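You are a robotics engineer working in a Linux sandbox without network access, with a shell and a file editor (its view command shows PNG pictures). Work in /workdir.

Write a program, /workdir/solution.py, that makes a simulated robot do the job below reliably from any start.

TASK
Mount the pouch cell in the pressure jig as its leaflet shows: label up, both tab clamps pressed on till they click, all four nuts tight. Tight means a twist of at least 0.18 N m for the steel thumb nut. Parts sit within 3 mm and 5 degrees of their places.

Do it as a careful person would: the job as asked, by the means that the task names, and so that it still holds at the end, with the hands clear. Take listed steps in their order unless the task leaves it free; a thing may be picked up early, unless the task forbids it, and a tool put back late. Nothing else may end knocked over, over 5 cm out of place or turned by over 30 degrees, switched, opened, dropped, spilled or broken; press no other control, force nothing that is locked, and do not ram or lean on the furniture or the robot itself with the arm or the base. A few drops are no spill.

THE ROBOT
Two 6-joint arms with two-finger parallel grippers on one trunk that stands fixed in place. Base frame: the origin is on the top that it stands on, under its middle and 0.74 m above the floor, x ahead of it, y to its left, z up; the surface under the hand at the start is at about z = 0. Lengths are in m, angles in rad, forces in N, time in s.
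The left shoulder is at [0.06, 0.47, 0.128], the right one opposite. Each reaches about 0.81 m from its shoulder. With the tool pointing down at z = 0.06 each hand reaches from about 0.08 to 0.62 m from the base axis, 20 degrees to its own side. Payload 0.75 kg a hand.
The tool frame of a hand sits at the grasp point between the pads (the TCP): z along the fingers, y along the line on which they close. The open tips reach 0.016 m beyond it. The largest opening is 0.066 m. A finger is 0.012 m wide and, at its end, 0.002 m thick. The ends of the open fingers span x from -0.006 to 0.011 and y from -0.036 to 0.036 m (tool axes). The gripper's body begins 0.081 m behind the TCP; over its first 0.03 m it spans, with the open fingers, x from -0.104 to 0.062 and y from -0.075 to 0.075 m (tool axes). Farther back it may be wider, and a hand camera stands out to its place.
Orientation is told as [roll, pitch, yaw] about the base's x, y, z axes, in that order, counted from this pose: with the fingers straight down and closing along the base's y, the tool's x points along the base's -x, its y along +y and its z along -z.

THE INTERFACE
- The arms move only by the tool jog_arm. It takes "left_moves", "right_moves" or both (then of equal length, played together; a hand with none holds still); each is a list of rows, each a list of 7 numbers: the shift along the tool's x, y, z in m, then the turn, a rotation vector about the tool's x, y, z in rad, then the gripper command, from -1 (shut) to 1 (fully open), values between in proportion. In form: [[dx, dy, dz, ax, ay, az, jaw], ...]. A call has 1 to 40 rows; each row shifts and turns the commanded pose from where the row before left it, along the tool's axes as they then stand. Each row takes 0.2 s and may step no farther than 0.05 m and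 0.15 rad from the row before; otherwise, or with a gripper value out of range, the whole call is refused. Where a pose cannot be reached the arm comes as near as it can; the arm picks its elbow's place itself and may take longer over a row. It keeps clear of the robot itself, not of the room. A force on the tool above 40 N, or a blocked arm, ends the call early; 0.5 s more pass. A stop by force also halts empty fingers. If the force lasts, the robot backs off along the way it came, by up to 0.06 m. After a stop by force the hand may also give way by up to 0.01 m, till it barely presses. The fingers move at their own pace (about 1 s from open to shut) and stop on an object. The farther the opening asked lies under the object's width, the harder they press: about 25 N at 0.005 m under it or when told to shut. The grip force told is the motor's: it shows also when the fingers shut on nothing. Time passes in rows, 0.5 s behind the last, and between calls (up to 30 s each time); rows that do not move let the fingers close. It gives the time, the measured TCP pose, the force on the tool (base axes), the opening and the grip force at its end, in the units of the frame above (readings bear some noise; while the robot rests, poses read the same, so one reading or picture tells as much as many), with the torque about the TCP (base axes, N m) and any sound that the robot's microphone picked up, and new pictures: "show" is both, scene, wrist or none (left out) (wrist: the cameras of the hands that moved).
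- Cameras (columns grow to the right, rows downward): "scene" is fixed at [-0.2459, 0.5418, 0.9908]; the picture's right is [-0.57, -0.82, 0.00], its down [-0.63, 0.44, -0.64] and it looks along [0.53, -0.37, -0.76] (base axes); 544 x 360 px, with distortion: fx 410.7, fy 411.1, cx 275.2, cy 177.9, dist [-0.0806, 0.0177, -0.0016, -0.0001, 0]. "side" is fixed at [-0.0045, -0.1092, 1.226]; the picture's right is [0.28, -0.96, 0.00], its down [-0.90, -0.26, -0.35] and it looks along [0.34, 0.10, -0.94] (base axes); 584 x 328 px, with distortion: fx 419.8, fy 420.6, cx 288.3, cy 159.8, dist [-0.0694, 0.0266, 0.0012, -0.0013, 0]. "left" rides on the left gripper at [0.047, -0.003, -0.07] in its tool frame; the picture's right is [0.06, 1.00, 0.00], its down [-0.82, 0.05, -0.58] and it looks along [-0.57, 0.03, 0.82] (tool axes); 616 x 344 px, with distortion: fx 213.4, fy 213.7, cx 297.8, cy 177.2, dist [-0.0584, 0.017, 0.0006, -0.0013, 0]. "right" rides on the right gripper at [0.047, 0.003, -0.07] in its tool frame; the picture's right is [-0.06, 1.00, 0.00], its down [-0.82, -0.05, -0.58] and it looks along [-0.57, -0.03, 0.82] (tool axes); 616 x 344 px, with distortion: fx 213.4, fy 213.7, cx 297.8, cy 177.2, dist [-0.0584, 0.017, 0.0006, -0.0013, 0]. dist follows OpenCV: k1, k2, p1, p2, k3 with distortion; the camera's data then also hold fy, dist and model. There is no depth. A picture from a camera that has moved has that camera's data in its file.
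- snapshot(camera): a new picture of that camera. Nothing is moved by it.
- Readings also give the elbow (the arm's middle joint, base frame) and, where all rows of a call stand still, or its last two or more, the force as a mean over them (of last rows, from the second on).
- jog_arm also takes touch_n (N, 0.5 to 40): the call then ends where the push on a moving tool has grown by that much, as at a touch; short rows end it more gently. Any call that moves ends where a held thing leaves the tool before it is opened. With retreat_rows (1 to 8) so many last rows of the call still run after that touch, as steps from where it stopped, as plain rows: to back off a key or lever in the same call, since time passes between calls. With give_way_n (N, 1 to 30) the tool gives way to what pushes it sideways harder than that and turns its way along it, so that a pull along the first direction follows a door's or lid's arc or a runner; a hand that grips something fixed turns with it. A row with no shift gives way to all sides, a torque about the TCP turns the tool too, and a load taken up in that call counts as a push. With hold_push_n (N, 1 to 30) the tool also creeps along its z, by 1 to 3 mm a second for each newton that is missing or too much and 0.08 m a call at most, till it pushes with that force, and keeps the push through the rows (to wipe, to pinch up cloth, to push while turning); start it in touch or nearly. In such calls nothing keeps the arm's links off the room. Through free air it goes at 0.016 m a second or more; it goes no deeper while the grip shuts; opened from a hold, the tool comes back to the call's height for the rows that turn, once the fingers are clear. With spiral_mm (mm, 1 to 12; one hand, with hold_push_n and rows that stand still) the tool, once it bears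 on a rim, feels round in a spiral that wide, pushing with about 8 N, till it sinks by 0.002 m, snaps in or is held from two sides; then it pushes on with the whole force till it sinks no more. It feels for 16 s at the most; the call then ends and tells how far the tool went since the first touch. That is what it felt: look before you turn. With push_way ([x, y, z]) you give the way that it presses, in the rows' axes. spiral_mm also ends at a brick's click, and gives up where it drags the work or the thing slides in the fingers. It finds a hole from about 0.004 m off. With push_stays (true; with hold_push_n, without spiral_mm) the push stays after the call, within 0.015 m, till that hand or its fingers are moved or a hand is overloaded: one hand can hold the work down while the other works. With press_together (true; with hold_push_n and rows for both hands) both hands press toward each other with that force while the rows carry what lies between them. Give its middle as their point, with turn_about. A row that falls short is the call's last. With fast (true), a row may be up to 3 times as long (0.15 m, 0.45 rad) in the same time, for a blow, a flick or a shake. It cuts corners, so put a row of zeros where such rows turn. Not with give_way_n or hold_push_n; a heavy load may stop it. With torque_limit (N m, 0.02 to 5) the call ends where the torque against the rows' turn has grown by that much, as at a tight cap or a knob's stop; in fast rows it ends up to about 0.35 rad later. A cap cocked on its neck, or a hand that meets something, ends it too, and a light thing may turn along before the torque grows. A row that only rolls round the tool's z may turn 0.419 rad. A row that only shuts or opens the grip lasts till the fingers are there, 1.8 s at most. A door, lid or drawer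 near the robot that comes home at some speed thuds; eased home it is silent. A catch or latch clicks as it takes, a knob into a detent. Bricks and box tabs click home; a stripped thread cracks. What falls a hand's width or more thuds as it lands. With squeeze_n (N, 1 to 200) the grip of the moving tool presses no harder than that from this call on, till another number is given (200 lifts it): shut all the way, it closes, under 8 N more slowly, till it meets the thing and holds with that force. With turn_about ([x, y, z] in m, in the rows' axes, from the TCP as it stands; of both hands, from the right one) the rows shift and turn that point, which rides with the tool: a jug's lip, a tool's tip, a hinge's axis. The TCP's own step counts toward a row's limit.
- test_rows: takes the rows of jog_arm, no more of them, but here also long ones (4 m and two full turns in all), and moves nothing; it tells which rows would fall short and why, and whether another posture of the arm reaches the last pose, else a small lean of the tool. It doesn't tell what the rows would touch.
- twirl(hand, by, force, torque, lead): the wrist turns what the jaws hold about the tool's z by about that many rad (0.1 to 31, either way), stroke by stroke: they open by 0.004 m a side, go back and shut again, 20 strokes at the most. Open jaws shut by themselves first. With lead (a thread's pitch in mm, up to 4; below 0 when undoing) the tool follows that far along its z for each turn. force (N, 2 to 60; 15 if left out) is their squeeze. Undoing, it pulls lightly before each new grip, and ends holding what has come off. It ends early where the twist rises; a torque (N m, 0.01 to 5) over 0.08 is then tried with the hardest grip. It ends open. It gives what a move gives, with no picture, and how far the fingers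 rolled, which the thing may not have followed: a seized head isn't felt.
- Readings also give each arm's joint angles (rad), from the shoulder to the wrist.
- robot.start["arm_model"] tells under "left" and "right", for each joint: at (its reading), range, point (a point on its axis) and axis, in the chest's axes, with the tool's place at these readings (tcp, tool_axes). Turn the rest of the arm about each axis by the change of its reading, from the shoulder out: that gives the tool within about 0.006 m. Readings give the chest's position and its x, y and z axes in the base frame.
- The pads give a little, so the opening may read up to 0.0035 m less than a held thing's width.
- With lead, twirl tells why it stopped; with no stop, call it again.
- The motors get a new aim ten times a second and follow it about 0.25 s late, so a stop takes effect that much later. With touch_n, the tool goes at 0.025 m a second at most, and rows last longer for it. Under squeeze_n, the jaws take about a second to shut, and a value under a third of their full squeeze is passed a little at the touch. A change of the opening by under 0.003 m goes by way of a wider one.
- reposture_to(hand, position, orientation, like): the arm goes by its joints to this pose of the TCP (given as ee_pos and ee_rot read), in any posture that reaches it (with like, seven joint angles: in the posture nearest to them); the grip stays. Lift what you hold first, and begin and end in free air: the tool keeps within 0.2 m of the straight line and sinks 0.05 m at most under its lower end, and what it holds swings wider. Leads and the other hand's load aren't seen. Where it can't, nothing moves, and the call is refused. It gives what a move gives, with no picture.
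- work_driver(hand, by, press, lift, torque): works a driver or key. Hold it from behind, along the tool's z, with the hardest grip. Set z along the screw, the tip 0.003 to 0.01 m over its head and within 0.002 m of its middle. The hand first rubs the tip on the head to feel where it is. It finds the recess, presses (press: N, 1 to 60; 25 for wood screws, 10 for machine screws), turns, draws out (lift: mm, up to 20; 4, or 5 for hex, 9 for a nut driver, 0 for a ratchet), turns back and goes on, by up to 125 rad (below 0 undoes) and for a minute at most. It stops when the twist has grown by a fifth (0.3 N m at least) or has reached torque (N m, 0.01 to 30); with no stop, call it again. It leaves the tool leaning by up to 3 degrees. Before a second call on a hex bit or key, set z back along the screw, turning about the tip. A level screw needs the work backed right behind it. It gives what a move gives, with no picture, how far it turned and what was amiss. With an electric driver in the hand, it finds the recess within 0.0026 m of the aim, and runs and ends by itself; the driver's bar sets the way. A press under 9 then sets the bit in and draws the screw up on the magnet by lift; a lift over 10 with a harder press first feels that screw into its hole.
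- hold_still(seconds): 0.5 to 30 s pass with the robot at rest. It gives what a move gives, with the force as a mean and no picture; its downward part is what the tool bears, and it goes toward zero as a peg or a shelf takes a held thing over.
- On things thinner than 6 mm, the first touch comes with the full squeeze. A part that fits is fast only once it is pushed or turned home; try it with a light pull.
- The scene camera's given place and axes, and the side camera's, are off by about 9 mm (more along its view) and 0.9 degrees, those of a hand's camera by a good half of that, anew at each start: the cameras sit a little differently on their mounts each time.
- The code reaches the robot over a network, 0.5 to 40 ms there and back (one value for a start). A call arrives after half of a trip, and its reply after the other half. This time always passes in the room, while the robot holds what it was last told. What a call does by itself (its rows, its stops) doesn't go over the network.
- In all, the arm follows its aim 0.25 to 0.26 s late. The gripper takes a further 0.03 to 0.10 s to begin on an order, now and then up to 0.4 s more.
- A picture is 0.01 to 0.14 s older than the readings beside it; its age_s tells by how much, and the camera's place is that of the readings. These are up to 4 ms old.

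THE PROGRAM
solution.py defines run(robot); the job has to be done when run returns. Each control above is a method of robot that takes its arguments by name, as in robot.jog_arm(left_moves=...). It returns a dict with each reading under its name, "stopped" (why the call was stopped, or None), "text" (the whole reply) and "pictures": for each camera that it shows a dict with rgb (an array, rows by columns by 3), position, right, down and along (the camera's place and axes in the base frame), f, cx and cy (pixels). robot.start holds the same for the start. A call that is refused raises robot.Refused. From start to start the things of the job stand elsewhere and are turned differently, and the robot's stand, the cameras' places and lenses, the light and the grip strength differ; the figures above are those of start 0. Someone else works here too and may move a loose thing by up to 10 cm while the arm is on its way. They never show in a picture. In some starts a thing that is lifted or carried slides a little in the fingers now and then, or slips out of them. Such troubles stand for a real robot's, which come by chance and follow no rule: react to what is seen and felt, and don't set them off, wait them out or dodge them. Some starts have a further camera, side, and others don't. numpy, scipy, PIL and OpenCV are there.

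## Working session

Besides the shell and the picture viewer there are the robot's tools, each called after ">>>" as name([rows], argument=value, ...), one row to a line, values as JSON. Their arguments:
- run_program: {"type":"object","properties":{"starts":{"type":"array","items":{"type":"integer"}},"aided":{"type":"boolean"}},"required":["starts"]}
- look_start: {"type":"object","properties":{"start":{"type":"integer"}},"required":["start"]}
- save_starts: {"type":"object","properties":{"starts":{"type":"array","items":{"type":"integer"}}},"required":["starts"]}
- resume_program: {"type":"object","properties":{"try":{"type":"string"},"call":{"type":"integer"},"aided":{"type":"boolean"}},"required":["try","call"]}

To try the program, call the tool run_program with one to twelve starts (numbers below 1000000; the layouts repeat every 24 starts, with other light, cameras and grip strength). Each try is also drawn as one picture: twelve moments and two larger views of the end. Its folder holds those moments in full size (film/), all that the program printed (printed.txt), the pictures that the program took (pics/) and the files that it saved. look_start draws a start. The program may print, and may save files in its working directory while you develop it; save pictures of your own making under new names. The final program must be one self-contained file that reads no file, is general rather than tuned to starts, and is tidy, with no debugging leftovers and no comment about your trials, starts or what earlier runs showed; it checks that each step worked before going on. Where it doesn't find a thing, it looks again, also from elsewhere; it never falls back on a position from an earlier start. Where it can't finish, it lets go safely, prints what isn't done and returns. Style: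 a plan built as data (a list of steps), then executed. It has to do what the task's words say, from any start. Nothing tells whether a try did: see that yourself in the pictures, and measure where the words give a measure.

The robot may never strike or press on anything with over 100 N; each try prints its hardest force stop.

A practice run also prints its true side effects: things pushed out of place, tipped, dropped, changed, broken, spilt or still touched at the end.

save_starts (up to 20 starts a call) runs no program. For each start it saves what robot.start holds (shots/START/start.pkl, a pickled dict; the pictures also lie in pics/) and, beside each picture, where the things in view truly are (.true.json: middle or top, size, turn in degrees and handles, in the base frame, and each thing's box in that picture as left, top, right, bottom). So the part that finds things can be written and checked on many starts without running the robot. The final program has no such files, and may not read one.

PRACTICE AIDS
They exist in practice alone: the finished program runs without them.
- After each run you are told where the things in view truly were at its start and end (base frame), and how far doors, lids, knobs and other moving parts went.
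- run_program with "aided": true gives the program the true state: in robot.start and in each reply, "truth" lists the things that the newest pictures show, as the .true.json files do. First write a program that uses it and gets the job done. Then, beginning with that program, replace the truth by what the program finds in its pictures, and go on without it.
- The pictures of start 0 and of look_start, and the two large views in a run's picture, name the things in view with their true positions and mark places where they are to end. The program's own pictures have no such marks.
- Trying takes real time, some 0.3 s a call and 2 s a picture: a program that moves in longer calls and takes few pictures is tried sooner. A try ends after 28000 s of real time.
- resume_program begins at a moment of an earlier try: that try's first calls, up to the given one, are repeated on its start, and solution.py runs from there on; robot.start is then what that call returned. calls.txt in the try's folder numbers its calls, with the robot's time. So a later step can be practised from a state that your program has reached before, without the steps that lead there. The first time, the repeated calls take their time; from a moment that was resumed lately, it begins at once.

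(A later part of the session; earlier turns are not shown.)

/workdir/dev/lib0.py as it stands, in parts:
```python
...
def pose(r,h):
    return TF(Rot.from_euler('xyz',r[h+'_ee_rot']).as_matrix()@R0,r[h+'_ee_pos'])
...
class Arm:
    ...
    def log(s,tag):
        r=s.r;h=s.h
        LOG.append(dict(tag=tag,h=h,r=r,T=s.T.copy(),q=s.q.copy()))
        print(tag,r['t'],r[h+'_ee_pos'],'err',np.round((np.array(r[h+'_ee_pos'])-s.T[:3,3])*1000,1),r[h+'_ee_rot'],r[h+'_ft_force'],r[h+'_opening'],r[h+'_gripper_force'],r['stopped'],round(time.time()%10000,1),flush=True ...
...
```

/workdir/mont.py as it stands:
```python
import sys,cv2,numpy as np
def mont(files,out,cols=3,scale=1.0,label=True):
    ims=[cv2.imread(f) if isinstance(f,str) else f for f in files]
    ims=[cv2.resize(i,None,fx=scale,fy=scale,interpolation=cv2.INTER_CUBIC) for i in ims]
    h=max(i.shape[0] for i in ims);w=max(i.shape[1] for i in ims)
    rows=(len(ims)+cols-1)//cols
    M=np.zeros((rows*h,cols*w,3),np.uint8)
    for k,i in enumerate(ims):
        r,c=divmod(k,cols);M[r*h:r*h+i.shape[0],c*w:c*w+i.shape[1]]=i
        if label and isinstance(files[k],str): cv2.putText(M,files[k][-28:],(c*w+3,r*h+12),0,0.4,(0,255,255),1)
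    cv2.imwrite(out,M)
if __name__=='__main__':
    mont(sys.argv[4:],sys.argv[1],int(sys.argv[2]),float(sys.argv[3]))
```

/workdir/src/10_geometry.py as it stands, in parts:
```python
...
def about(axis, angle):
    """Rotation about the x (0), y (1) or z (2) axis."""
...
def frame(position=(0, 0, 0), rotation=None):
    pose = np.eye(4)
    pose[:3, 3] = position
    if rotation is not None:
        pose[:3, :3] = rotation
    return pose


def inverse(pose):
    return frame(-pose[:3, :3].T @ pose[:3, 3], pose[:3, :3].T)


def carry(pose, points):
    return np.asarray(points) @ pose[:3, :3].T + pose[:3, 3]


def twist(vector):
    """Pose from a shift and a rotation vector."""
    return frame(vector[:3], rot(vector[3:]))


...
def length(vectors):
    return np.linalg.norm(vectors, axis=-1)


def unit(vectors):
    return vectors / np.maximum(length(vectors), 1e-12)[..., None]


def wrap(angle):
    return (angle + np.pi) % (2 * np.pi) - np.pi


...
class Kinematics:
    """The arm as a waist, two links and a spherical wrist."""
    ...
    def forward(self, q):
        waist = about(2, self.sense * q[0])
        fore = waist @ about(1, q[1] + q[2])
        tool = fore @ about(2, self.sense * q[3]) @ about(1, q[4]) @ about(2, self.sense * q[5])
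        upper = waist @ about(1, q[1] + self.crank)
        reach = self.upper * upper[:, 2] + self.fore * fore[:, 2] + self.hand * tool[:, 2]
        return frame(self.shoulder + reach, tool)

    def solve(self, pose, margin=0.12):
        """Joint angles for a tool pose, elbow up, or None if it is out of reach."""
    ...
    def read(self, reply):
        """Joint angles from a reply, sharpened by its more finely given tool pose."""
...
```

View /workdir/v/a.png

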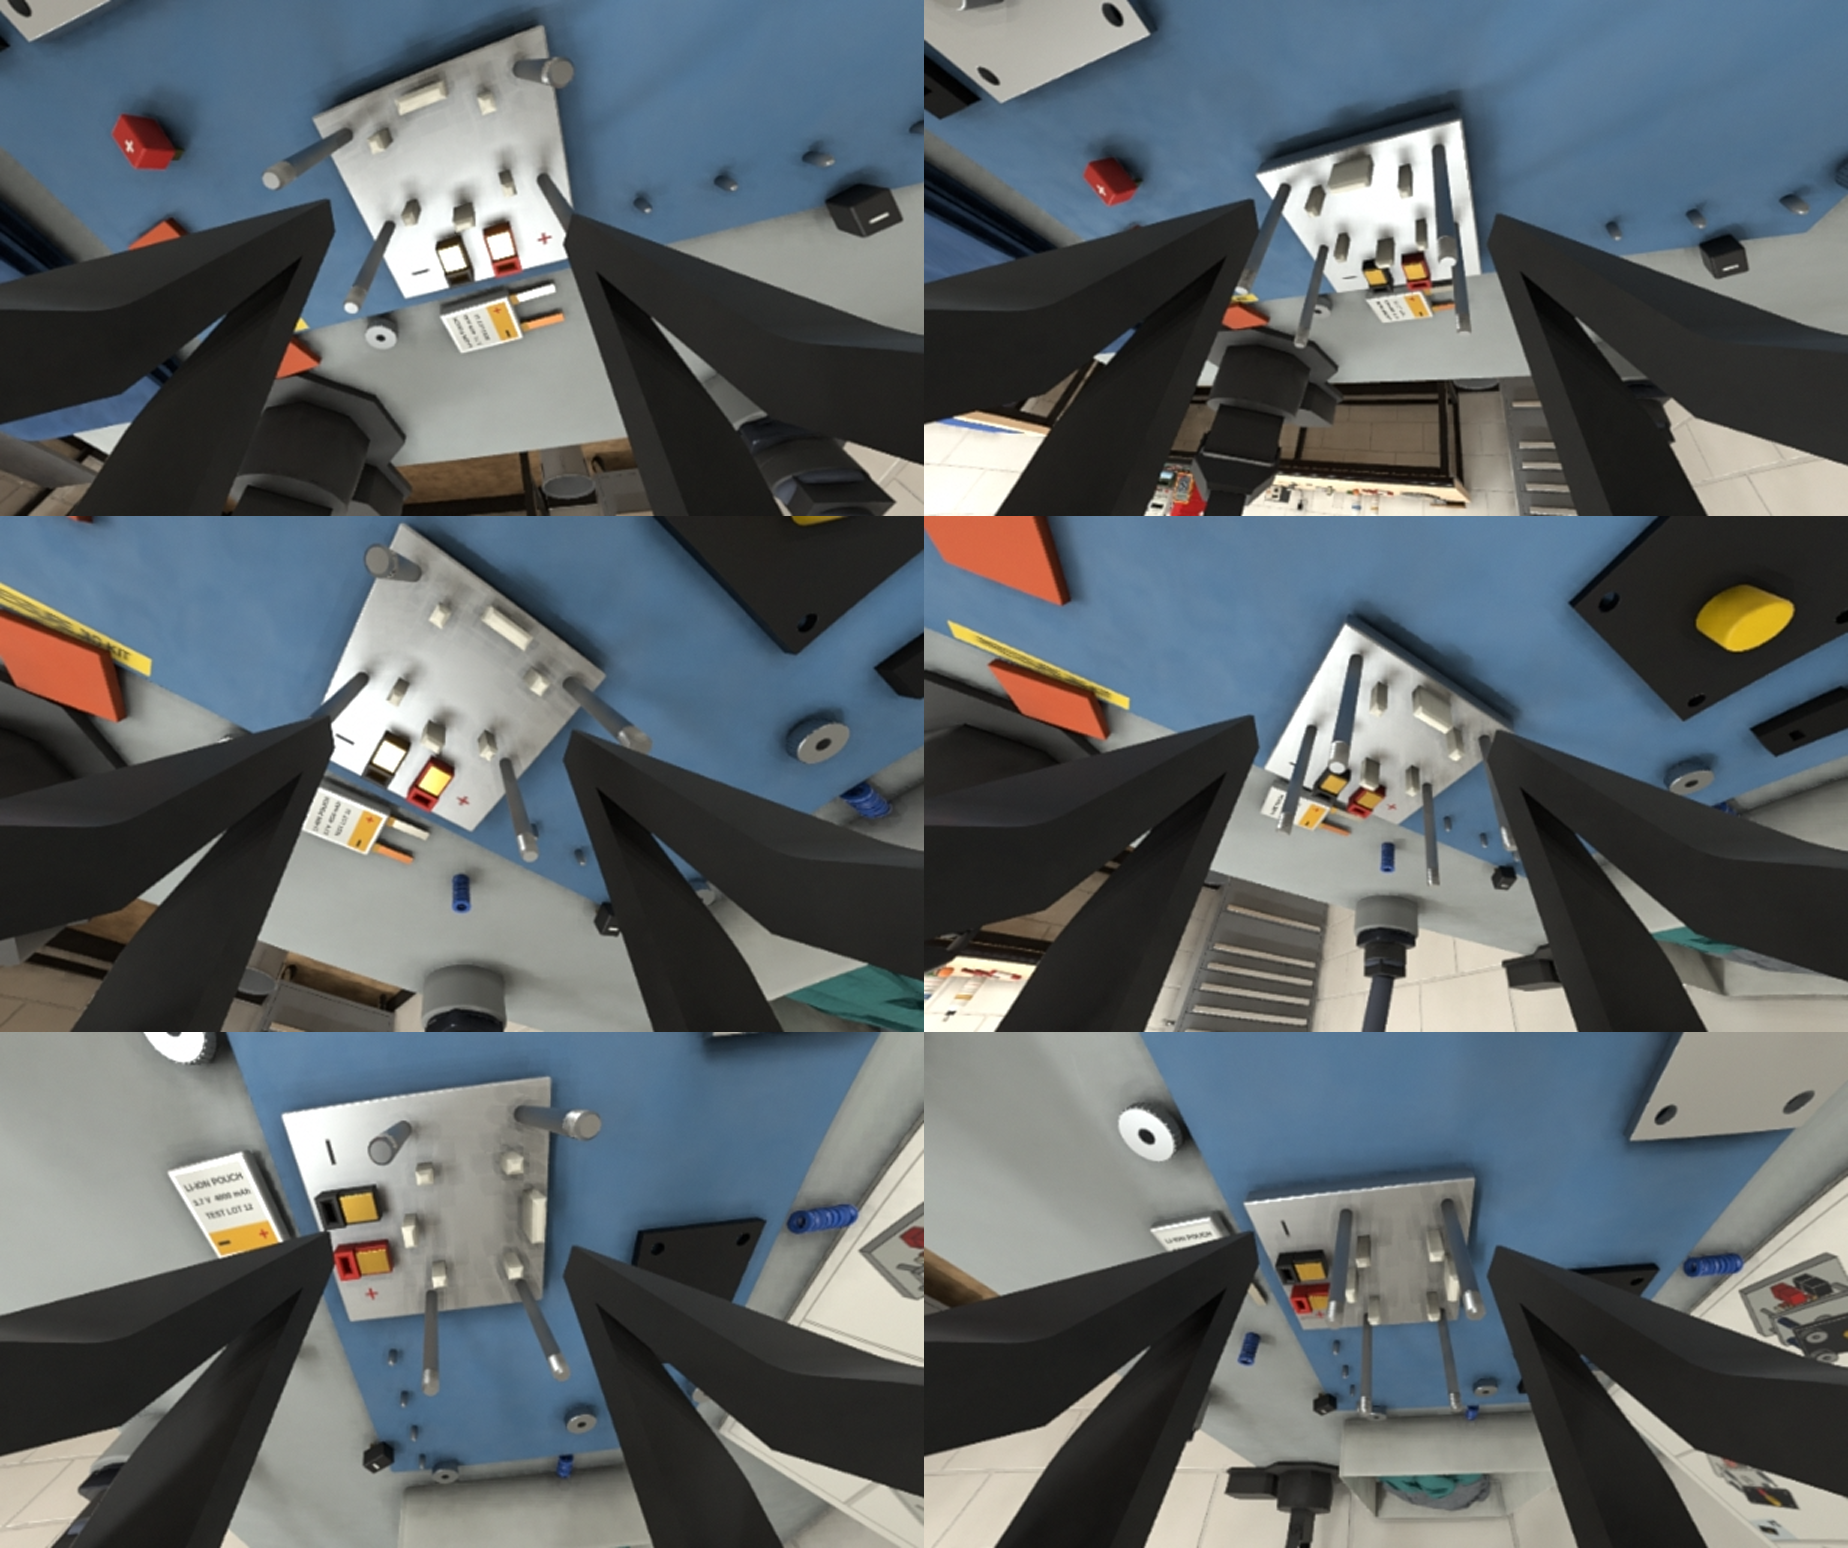

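View /workdir/v/b.png

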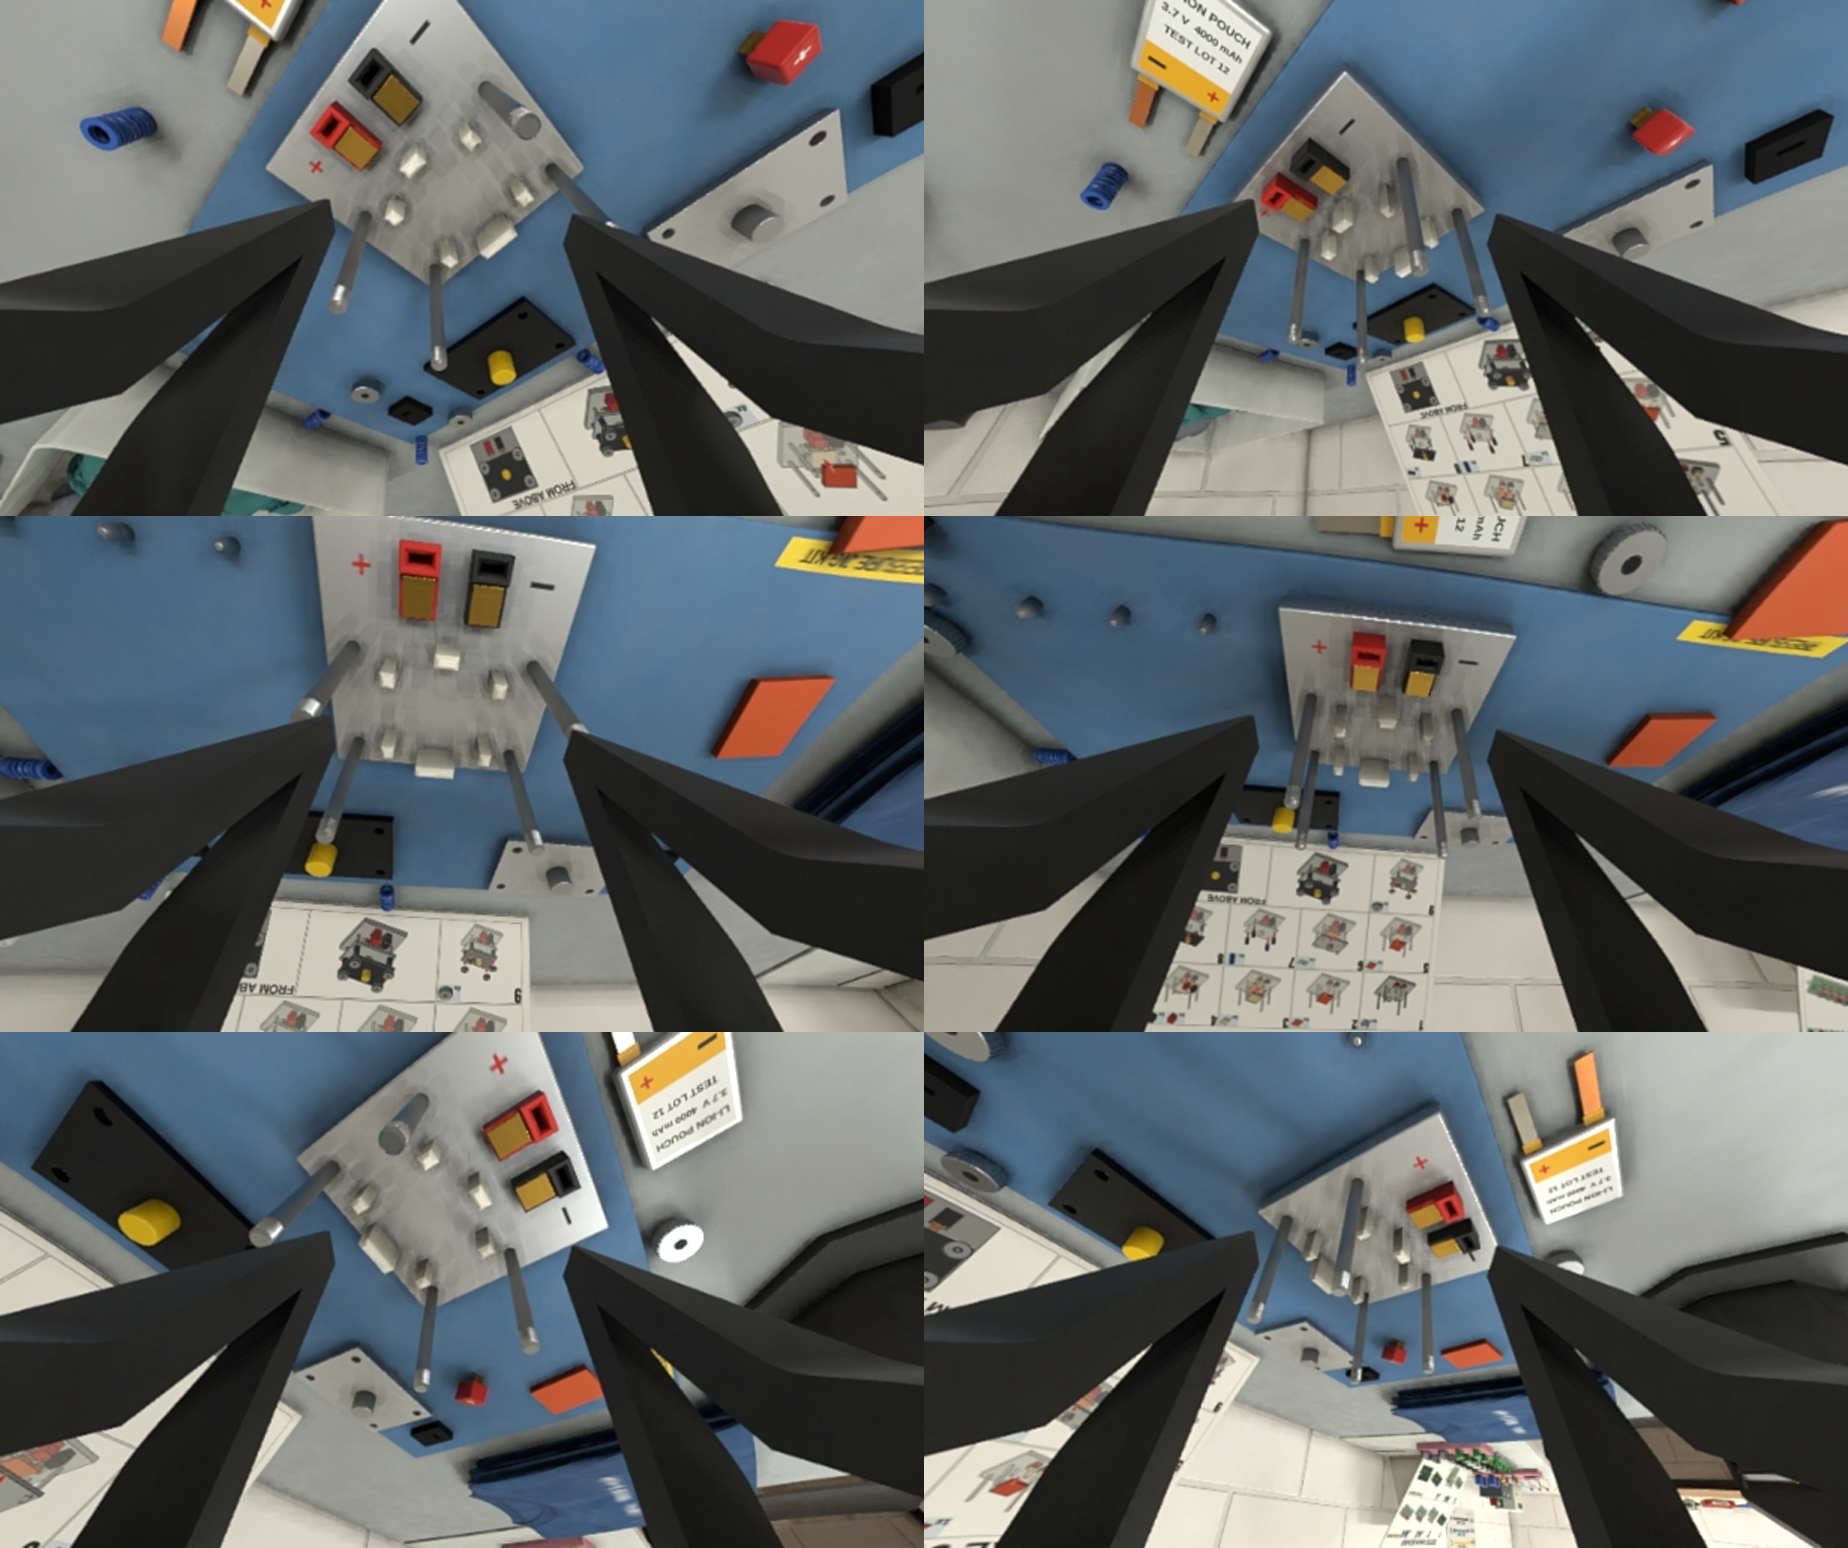

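```bash
cd /workdir && python -c "
import pickle,cv2,numpy as np
from mont import mont
from collections import Counter
ims=[]
for s in (0,16):
  L=pickle.load(open(f'runs/006_start{s}/log.pkl','rb'))
  print(Counter(l['tag'] for l in L))
L=pickle.load(open('runs/006_start0/log.pkl','rb'))
g=lambda t:[l['r']['pictures']['left']['rgb'][:,:,::-1] for l in L if l['tag']==t]
print([l['r']['left_opening'] for l in L if l['tag']=='jaw'])
ims=[i[40:260,150:450] for i in g('jaw')]+[i[0:220,150:450] for i in g('red tab clamp')[:5]+g('blue spring')[:2]+g('steel thumb nut')[:2]+g('pouch cell')[:1]]
mont(ims,'v/a.png',5,1.3)
"
```

```text
Counter({'fric': 30, 'jig': 14, 'survey': 12, '': 8, 'red tab clamp': 8, 'jaw': 5, 'pouch cell': 4, 'pressure plate': 4, 'black top plate': 4, 'silicone pad': 4, 'steel thumb nut': 4, 'start': 1})
Counter({'fric': 30, 'jig': 14, 'survey': 12, '': 8, 'jaw': 5, 'pouch cell': 4, 'pressure plate': 4, 'black top plate': 4, 'silicone pad': 4, 'blue spring': 4, 'steel thumb nut': 4, 'start': 1})
[0.066, 0.0498, 0.0329, 0.0173, 0.0]
```

View /workdir/v/a.png

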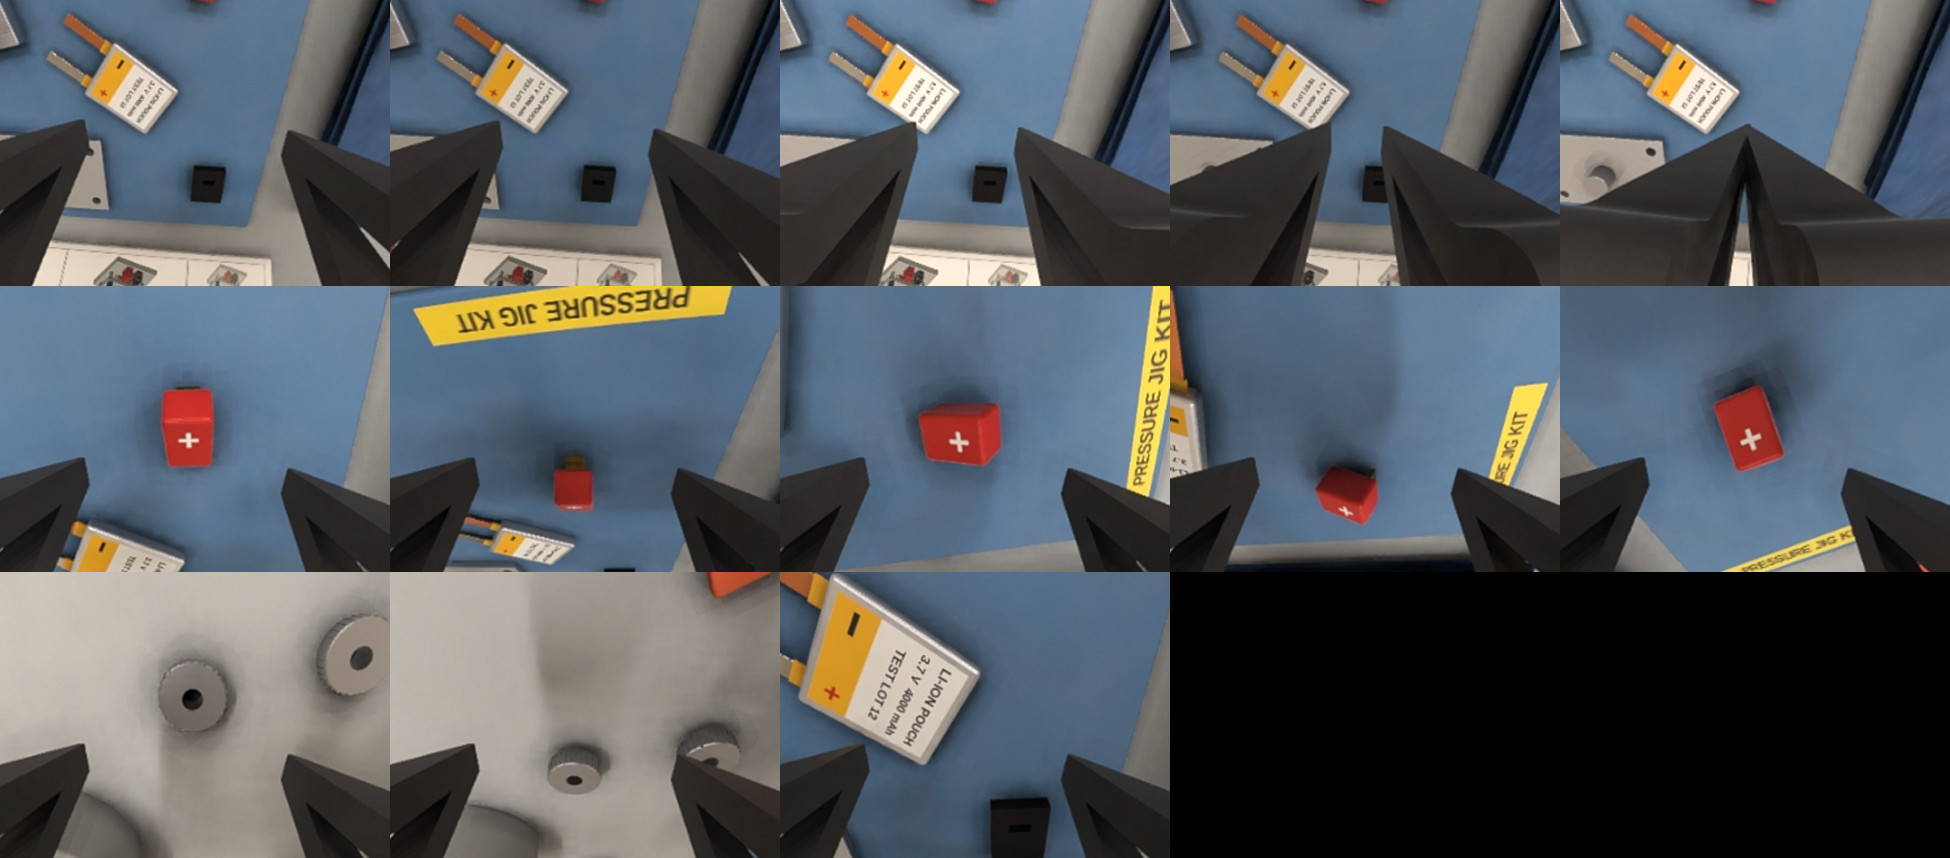

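```bash
cd /workdir && cat > src/30_camera.py <<'EOF'


# ---------------------------------------------------------------- camera

class Rig:
    """Where the tool and its camera truly are for given joint readings."""

    MOUNT = twist(np.array([0.04729, -0.00281, -0.07007, -0.4899, -0.4619, 1.4595]))
    DOUBT = np.array([0.002, 0.03, 0.03, 0.06, 0.05, 0.05] + [0.004] * 3 + [0.007] * 3)

    def __init__(self, start):
        self.kinematics = Kinematics(start)
        self.adopt(np.zeros(12))
        shot = start["pictures"][HAND]
        self.lens = np.array([[shot["f"], 0, shot["cx"] - 0.5], [0, shot["fy"], shot["cy"] - 0.5], [0, 0, 1]])
        self.size = shot["rgb"].shape[1::-1]
        self.maps = cv2.initUndistortRectifyMap(
            self.lens, np.array(shot["dist"]), None, self.lens, self.size, cv2.CV_32FC1)

    def adopt(self, errors):
        self.errors = errors
        self.mount = twist(errors[6:]) @ self.MOUNT

    def tool(self, q):
        return self.kinematics.forward(q + self.errors[:6])

    def joints(self, pose, margin=0.12):
        q = self.kinematics.solve(pose, margin)
        return None if q is None else q - self.errors[:6]

    def calibrate(self, views):
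        """Finds the joint and mount errors under which the rays of matched features meet."""
        first, second, rays_a, rays_b = match_features(views)

        def misses(errors):
            self.adopt(errors)
            cameras = np.array([view.camera for view in views])
            a = np.einsum("nij,nj->ni", cameras[first, :3, :3], rays_a)
            b = np.einsum("nij,nj->ni", cameras[second, :3, :3], rays_b)
            base = cameras[second, :3, 3] - cameras[first, :3, 3]
            across_a, across_b = np.cross(base, a), np.cross(base, b)
            return self.lens[0, 0] * (across_a * b).sum(1) / np.hypot(length(across_a), length(across_b))

        errors = self.errors
        for scale in [*np.geomspace(12, 0.35, 16), 0.35, 0.35, 0.35]:
            miss = misses(errors)
            slope = np.array([misses(errors + step) - miss for step in 1e-6 * np.eye(12)]) / 1e-6
            weighted = slope / (scale * (1 + (miss / (2 * scale)) ** 2)) ** 2
            errors = errors - np.linalg.solve(weighted @ slope.T + np.diag(self.DOUBT ** -2),
                                              weighted @ miss + errors / self.DOUBT ** 2)
        return np.count_nonzero(np.abs(misses(errors)) < 0.6)


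class View:
    """An undistorted picture of the hand camera with the readings it was taken at."""

    def __init__(self, rig, reply):
        self.rig = rig
        self.q = rig.kinematics.read(reply)
        self.opening = reply[HAND + "_opening"]
        self.rgb = cv2.remap(reply["pictures"][HAND]["rgb"], *rig.maps, cv2.INTER_CUBIC)

    @property
    def tool(self):
        return self.rig.tool(self.q)

    @property
    def camera(self):
        return self.tool @ self.rig.mount

    @property
    def projection(self):
        return self.rig.lens @ inverse(self.camera)[:3]

    def rays(self, pixels):
        return unit(np.c_[pixels, np.ones(len(pixels))] @ np.linalg.inv(self.rig.lens).T)

    def open_pixels(self):
        m=np.full(self.rgb.shape[:2],255,np.uint8)
        cv2.fillPoly(m,[np.array([[0,175],[225,122],[232,160],[150,344],[0,344]]),np.array([[616,210],[368,130],[355,165],[425,344],[616,344]])],0)
        return m

    def features(self):
        """Rays and descriptors of keypoints, found in the picture as seen from straight above."""
        camera = self.camera
        lens = np.array([[260.0, 0, 400], [0, 260, 400], [0, 0, 1]])
        upright = lens @ about(0, np.pi) @ camera[:3, :3] @ np.linalg.inv(self.rig.lens)
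        grey = cv2.warpPerspective(cv2.cvtColor(self.rgb, cv2.COLOR_RGB2GRAY), upright, (800, 800),
                                   flags=cv2.INTER_CUBIC, borderMode=cv2.BORDER_REPLICATE)
        mask = cv2.erode(cv2.warpPerspective(self.open_pixels(), upright, (800, 800)), np.ones((9, 9)))
        points, marks = cv2.SIFT_create(1200, contrastThreshold=0.015,
                                        enable_precise_upscale=True).detectAndCompute(grey, mask)
        pixels = cv2.perspectiveTransform(np.array([[p.pt for p in points]]), np.linalg.inv(upright))[0]
        headings = np.array([p.angle for p in points]) * DEG
        return self.rays(pixels), headings, np.sqrt(marks / marks.sum(1, keepdims=True))


def match_features(views):
    """Pairs of rays that show the same spot: both view numbers and both rays."""
    features = [view.features() for view in views]
    pairs = []
    for i, j in itertools.combinations(range(len(views)), 2):
        if length((views[i].camera - views[j].camera)[:3, 3]) < 0.02:
            continue
        (rays_a, headings_a, marks_a), (rays_b, headings_b, marks_b) = features[i], features[j]
        unlike = 1 - marks_a @ marks_b.T
        nearest = unlike.argmin(1)
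        two = np.partition(unlike, 1, axis=1)
        sure = ((unlike.argmin(0)[nearest] == np.arange(len(nearest))) & (two[:, 0] < 0.55 * two[:, 1])
                & (np.abs(wrap(headings_a - headings_b[nearest])) < 0.5))
        pairs += [(i, j, a, b) for a, b in zip(rays_a[sure], rays_b[nearest[sure]])]
    return [np.array(column) for column in zip(*pairs)]
EOF
cat > dev/load.py <<'EOF'
import glob,pickle,sys,time,os
sys.path.insert(0,'/workdir')
for _f in sorted(glob.glob('/workdir/src/*.py')):
    exec(compile(open(_f).read(),_f,'exec'),globals())
from mont import mont
np.set_printoptions(precision=1,suppress=True,linewidth=190)
def load(name):
    L=pickle.load(open(f'/workdir/runs/{name}/log.pkl','rb'))
    rig=Rig(L[0]['r']); V=[]
    for l in L:
        if 'left' in l['r']['pictures']:
            v=View(rig,l['r']); v.tag=l['tag']; v.truth=l['r'].get('truth'); V.append(v)
    return rig,V,L
EOF
cat > dev/t1.py <<'EOF'
from load import *
for n in sorted(os.listdir('runs')):
    if n[:3] not in('006','007'): continue
    rig,V,L=load(n); t=time.time()
    c=rig.calibrate([v for v in V if v.tag in('survey','start')]); t=time.time()-t
    e1=rig.errors.copy()
    c2=rig.calibrate([v for v in V if v.opening>0.06])
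    print(n,c,c2,'%.1fs'%t,rig.errors*1000,(e1-rig.errors)*1000)
    pickle.dump((e1,rig.errors),open(f'v/cal_{n}.pkl','wb'))
EOF
OMP_NUM_THREADS=1 python dev/t1.py
```

```text
006_start0 912 4108 3.0s [ -0.    1.4  -0.3   0.5 -12.4  25.4  -1.5   2.    3.2  -0.3 -12.   -0.5] [ 0.   2.8 -3.3 -0.5  1.9  0.6 -0.2 -0.1  0.5  0.   0.5 -0. ]
006_start16 766 2704 3.5s [ -0.   -1.9  -2.  -56.4   4.3  40.8  -2.9  -5.7   4.1  -2.4   2.   -0.8] [ 0.   5.6 -2.1  1.   0.5 -1.2 -0.1 -0.  -0.3 -0.3  0.2  0. ]
006_start9 862 3212 2.7s [  0.   -6.   -4.1 -73.6  -6.5  32.2  -2.7  -1.2   6.4   4.1  -5.8  -0.6] [-0.   1.7  2.8  0.7 -3.4  0.1  0.1 -0.1 -0.8 -0.6  0.2 -0. ]
007_start1 998 1340 4.2s [ -0.    0.7   0.5 -33.2  -0.4 -32.8  -1.    2.9   3.1   5.   -4.6   0.6] [ 0.  -0.4 -0.6  0.   0.8 -0.4  0.   0.   0.2 -0.  -0.5  0. ]
007_start13 1241 1364 4.2s [  0.   -1.   -1.8 -37.2   4.9  30.    7.1   2.   -4.9  -8.6  -2.1  -0.6] [-0.   0.1 -1.  -0.1  0.4 -0.2 -0.3 -0.   0.2 -0.   0.8  0. ]
007_start14 1017 1404 3.3s [  0.    2.7  -0.3  21.5   6.  -13.8  -4.5   1.2   1.6   2.6  -3.3   0.3] [-0.  -0.2 -0.2 -0.1  0.3 -0.   0.1  0.   0.   0.1 -0.4  0. ]
007_start16 969 1377 3.6s [ -0.   -1.5  -1.7 -56.5   4.5  40.5  -3.   -5.6   3.3  -1.8   2.2  -0.8] [ 0.  -2.3  0.9 -0.5 -0.3  0.3  0.1 -0.1  0.1 -0.  -0.3 -0. ]
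007_start2 1155 1575 3.8s [  0.   -9.6  -2.1  16.4 -12.2  -5.9   0.8   0.7   0.7  -2.7  -4.7   0.1] [ 0.  -0.3 -0.4 -0.4  0.6  0.9  0.1 -0.2 -0.  -0.7 -0.7 -0. ]
007_start20 819 1267 4.3s [ -0.    3.    1.4  17.5  39.3 -95.8  -0.9  -5.2   1.4   4.8   9.1   1.9] [ 0.  -0.2 -1.2 -0.5  1.2 -0.7  0.1  0.1 -0.4  0.2 -0.3  0. ]
007_start21 1276 1733 3.8s [ -0.   -0.4  -0.8  -9.  -20.3 -64.9   6.4  -1.1  -9.1  -0.4  -4.8   1.3] [ 0.  -0.6 -1.2 -0.1  1.5 -0.1 -0.1  0.1  0.6  0.2 -0.1  0. ]
007_start22 704 867 3.3s [  0.    6.8  -5.2  27.  -35.6 -72.5  -1.2   1.1   2.4   3.4   1.7   1.4] [-0.   0.6 -0.9 -0.5  0.8  0.6  0.1 -0.  -0.   0.4 -0.2 -0. ]
007_start3 986 1630 3.9s [-0.   5.4 -9.  43.8 21.7 38.7 -0.4 -1.3 -2.9 -1.4  0.4 -0.8] [ 0.   1.  -0.8 -0.1  1.1  0.1  0.   0.1  0.1  0.3 -0.6 -0. ]
007_start4 960 1234 4.5s [  0.    6.6   3.4 -19.5   1.2 -20.6  -6.   -4.4   2.4  -0.7   6.3   0.4] [-0.  -0.8  0.3 -0.2 -0.   0.6 -0.  -0.2 -0.  -0.5 -0.1 -0. ]
007_start5 862 1246 3.3s [ -0.    7.3  -4.1  15.3 -13.9 -71.3   2.5   0.7   0.9   2.8   1.1   1.4] [ 0.  -0.2 -1.1  0.8  1.2 -0.5  0.1 -0.   0.5 -0.5 -0.5  0. ]
007_start6 1164 1545 4.1s [  0.    8.    8.1 -25.5  -7.8  -6.9  -2.9  -1.2   6.1  -0.7  -1.8   0.1] [-0.   2.1 -1.   0.2  1.  -0.2  0.1  0.1 -0.   0.4 -0.9  0. ]
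```

```bash
cd /workdir && cat >> dev/load.py <<'EOF'
def loadc(name,which=1):
    rig,V,L=load(name); rig.adopt(pickle.load(open(f'/workdir/v/cal_{name}.pkl','rb'))[which]); return rig,V,L
def tpose(t): return frame(t['centre'],about(2,t['yaw']*DEG))
def slab(v,pose,half,ppm,grid=10):
    """picture of the pose's xy plane; half=(hx,hy) mm"""
    w,h=int(2*half[0]*ppm),int(2*half[1]*ppm)
    A=np.array([[MM/ppm,0,-half[0]*MM],[0,-MM/ppm,half[1]*MM],[0,0,0],[0,0,1]])
    Hh=v.projection@pose@A
    im=cv2.warpPerspective(v.rgb[:,:,::-1],Hh,(w,h),flags=cv2.INTER_CUBIC|cv2.WARP_INVERSE_MAP)
    m=cv2.warpPerspective(v.open_pixels(),Hh,(w,h),flags=cv2.WARP_INVERSE_MAP)>0
    return im,m
def gridon(im,half,ppm,grid=10):
    im=np.ascontiguousarray(im.astype(np.uint8));o=im.copy()
    for a in range(-200,201,grid):
        x=int(round((a+half[0])*ppm));y=int(round((half[1]-a)*ppm))
        cv2.line(o,(x,0),(x,9999),(0,255,0),1);cv2.line(o,(0,y),(9999,y),(0,255,0),1)
    im=cv2.addWeighted(im,.75,o,.25,0)
    for a in range(-200,201,grid):
        x=int(round((a+half[0])*ppm));y=int(round((half[1]-a)*ppm))
        cv2.putText(im,str(a),(x,10),0,.35,(0,255,255));cv2.putText(im,str(a),(0,y),0,.35,(0,255,255))
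    return im
def medslab(V,pose,half,ppm):
    S=[slab(v,pose,half,ppm) for v in V]
    return gridon(sum(i*m[...,None].astype(float) for i,m in S)/np.maximum(sum(m[...,None].astype(float) for i,m in S),1),half,ppm)
EOF
cat > dev/t2.py <<'EOF'
from load import *
rig,V,L=loadc('006_start9')
t=[t for t in L[0]['r']['truth'] if t['name']=='jig base'][0]
P=tpose(t);P[2,3]=0.006
J=[v for v in V if v.tag=='jig']
mont([medslab(J,P@frame((0,0,z*MM)),(75,75),4) for z in (12,20,24,28,32,99)],'v/a.png',3,1)
EOF
OMP_NUM_THREADS=1 python dev/t2.py
```

```text
(no output)
```

View /workdir/v/a.png

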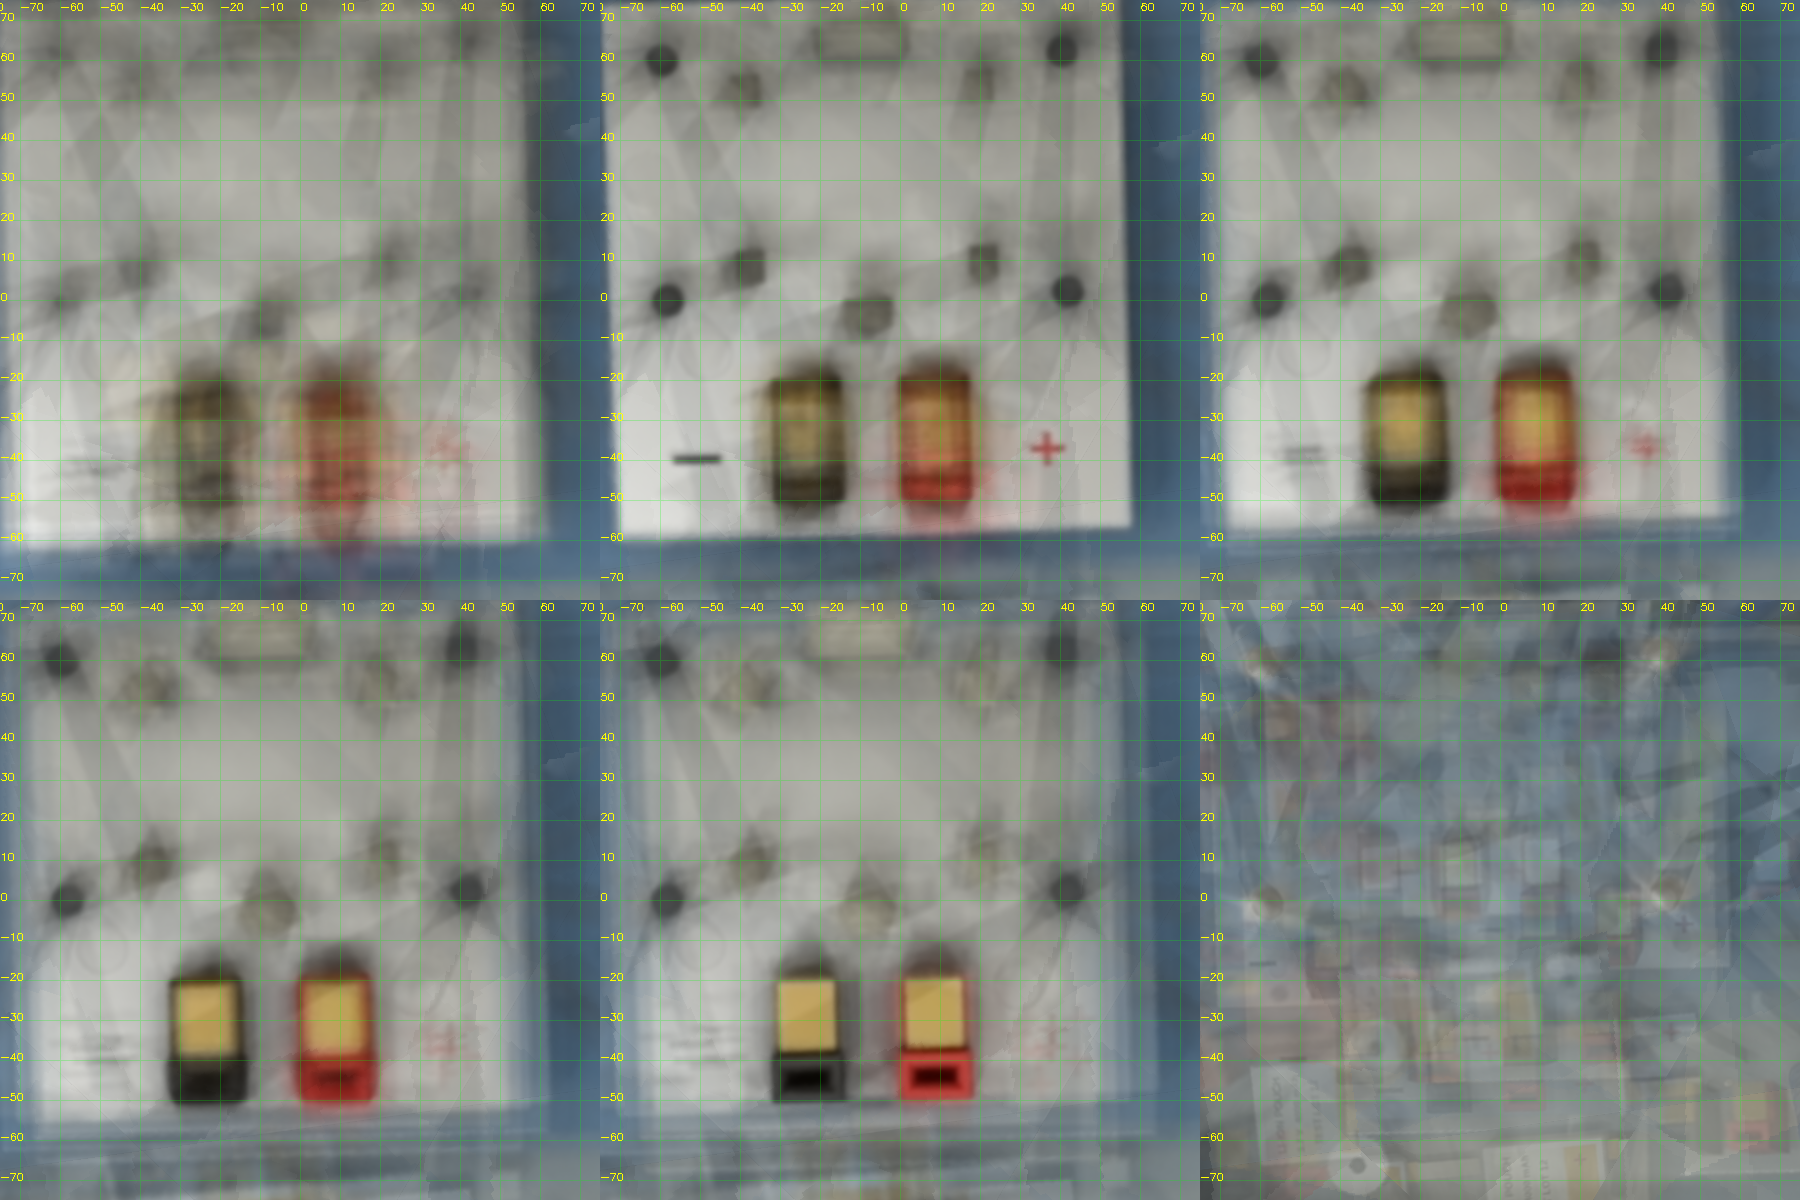

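```bash
cd /workdir && cat > dev/t2.py <<'EOF'
from load import *
rig,V,L=loadc('006_start9')
t=[t for t in L[0]['r']['truth'] if t['name']=='jig base'][0]
P=tpose(t);P[2,3]=0.006
P=P@frame((-.009,.031,.020),about(2,1.25*DEG))
J=[v for v in V if v.tag=='jig']
ims=[medslab(J,P@frame((0,-.065,z*MM)),(30,25),9) for z in (11,12,13,14)]
ims+=[medslab(J,P@frame((0,0,z*MM)),(54,45),5) for z in (0,14,18,22)]
# side views: vertical planes
def crop(v,p,r=30,s=9):
    u=v.projection@np.r_[carry(P,np.array(p)*MM),1];u=u[:2]/u[2]
    return cv2.resize(cv2.getRectSubPix(v.rgb[:,:,::-1],(2*r,int(2*r*5/6)),tuple(u)),None,fx=s,fy=s,interpolation=cv2.INTER_CUBIC)
ims+=[crop(J[1],(0,36,0),54,5),crop(J[8],(0,-55,10),54,5),crop(J[10],(50,-30,75)),crop(J[4],(-50,30,70))]
mont(ims,'v/a.png',4,0.9)
EOF
OMP_NUM_THREADS=1 python dev/t2.py
```

```text
(no output)
```

View /workdir/v/a.png

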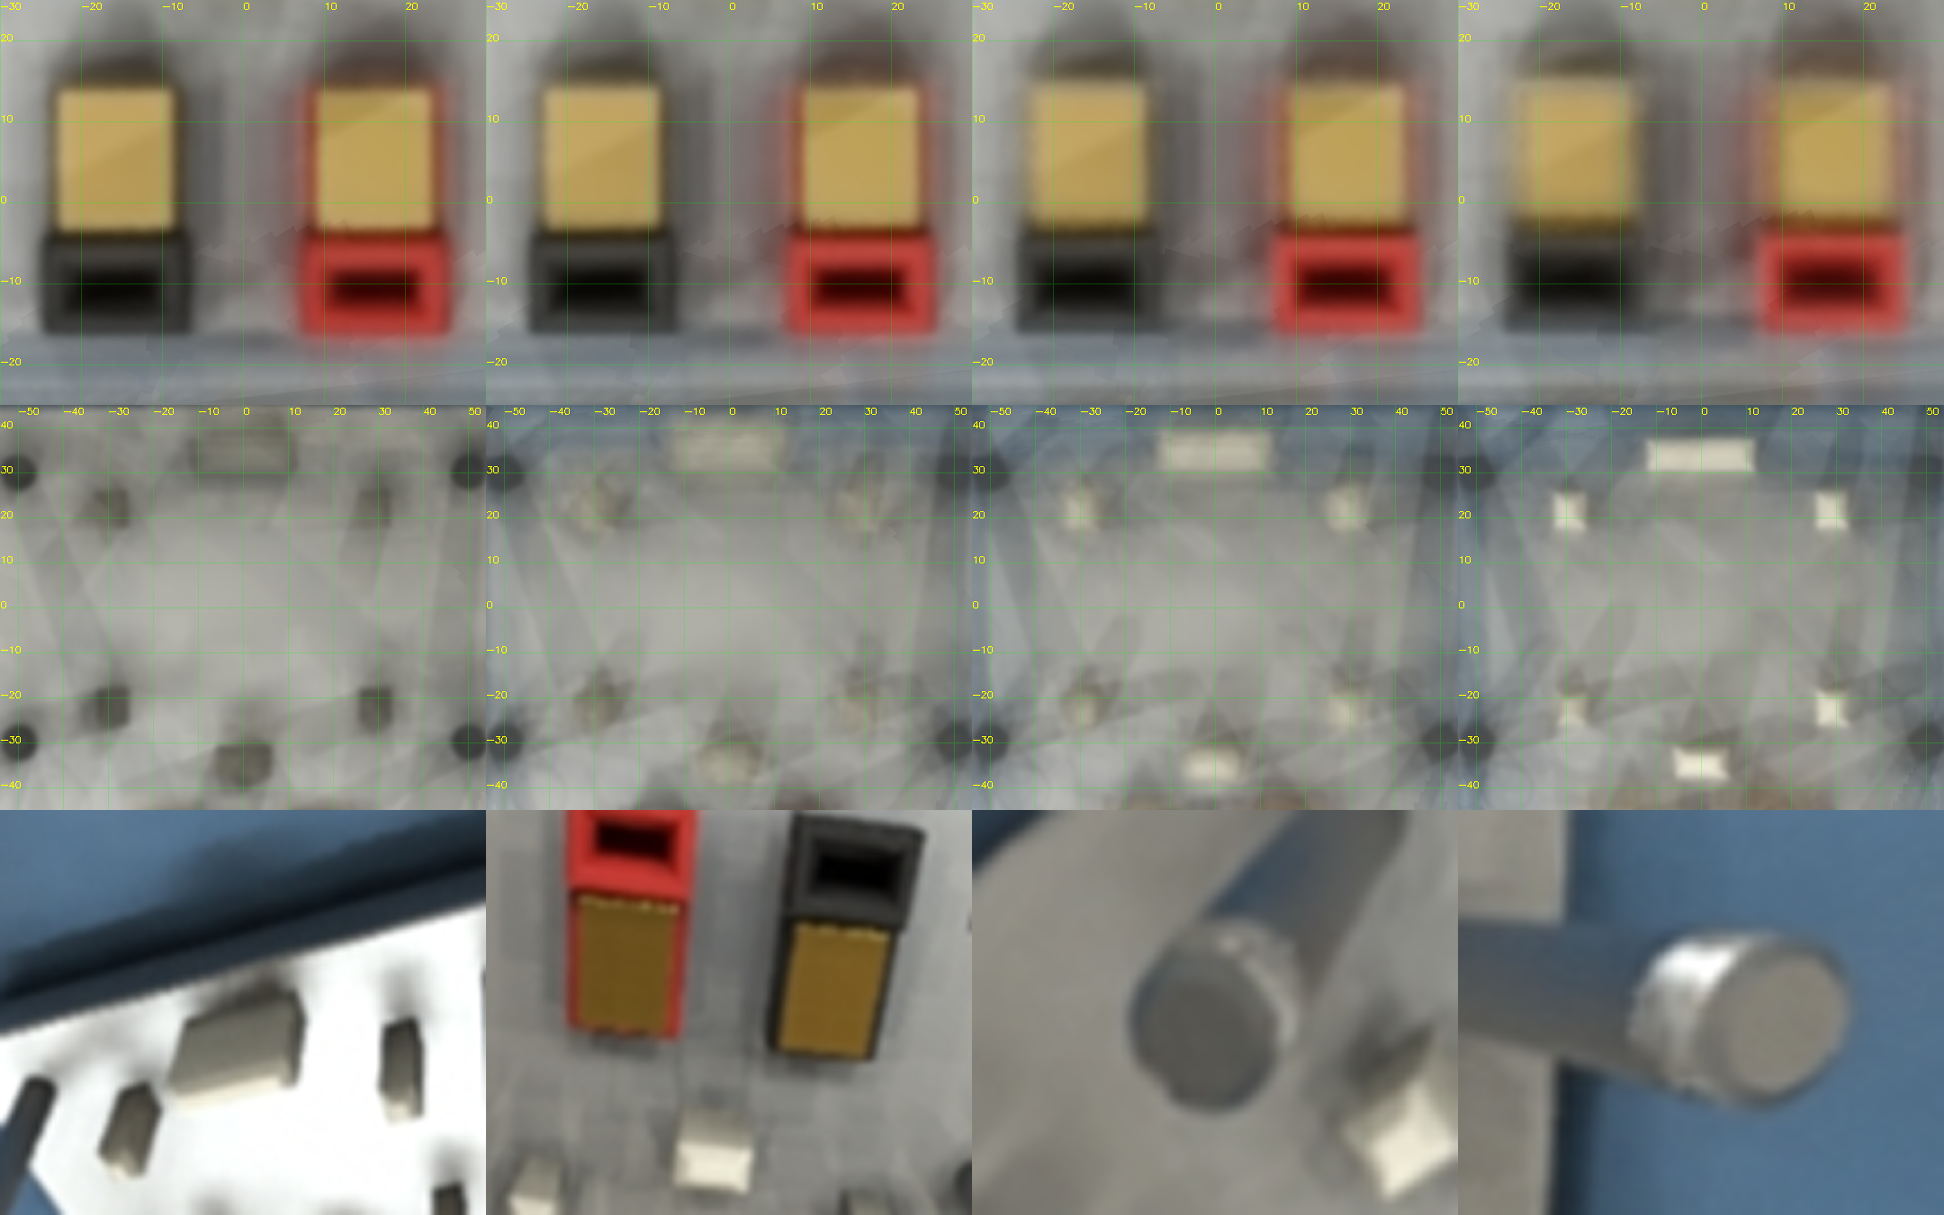

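```bash
cd /workdir && cat > dev/t3.py <<'EOF'
from load import *
rig,V,L=loadc('006_start0')
J=[v for v in V if v.tag=='jaw']
ims=[]
for v in (J[0],):
    v.rgb=(255*(v.rgb/255.)**0.6).astype(np.uint8)
    for s in (-1,1):
        P=v.tool@frame((0,s*v.opening/2,-.03),np.array([[1,0,0],[0,0,-1],[0,1,0]]))
        ims.append(gridon(slab(v,P,(50,60),5)[0],(50,60),5))
for v in J[1:]: v.rgb=(255*(v.rgb/255.)**0.6).astype(np.uint8)
mont(ims,'v/a.png',2,1)
mont([v.rgb[:,:,::-1] for v in (J[0],J[1],J[2],J[4])],'v/b.png',2,1.5)
EOF
OMP_NUM_THREADS=1 python dev/t3.py
```

```text
(no output)
```

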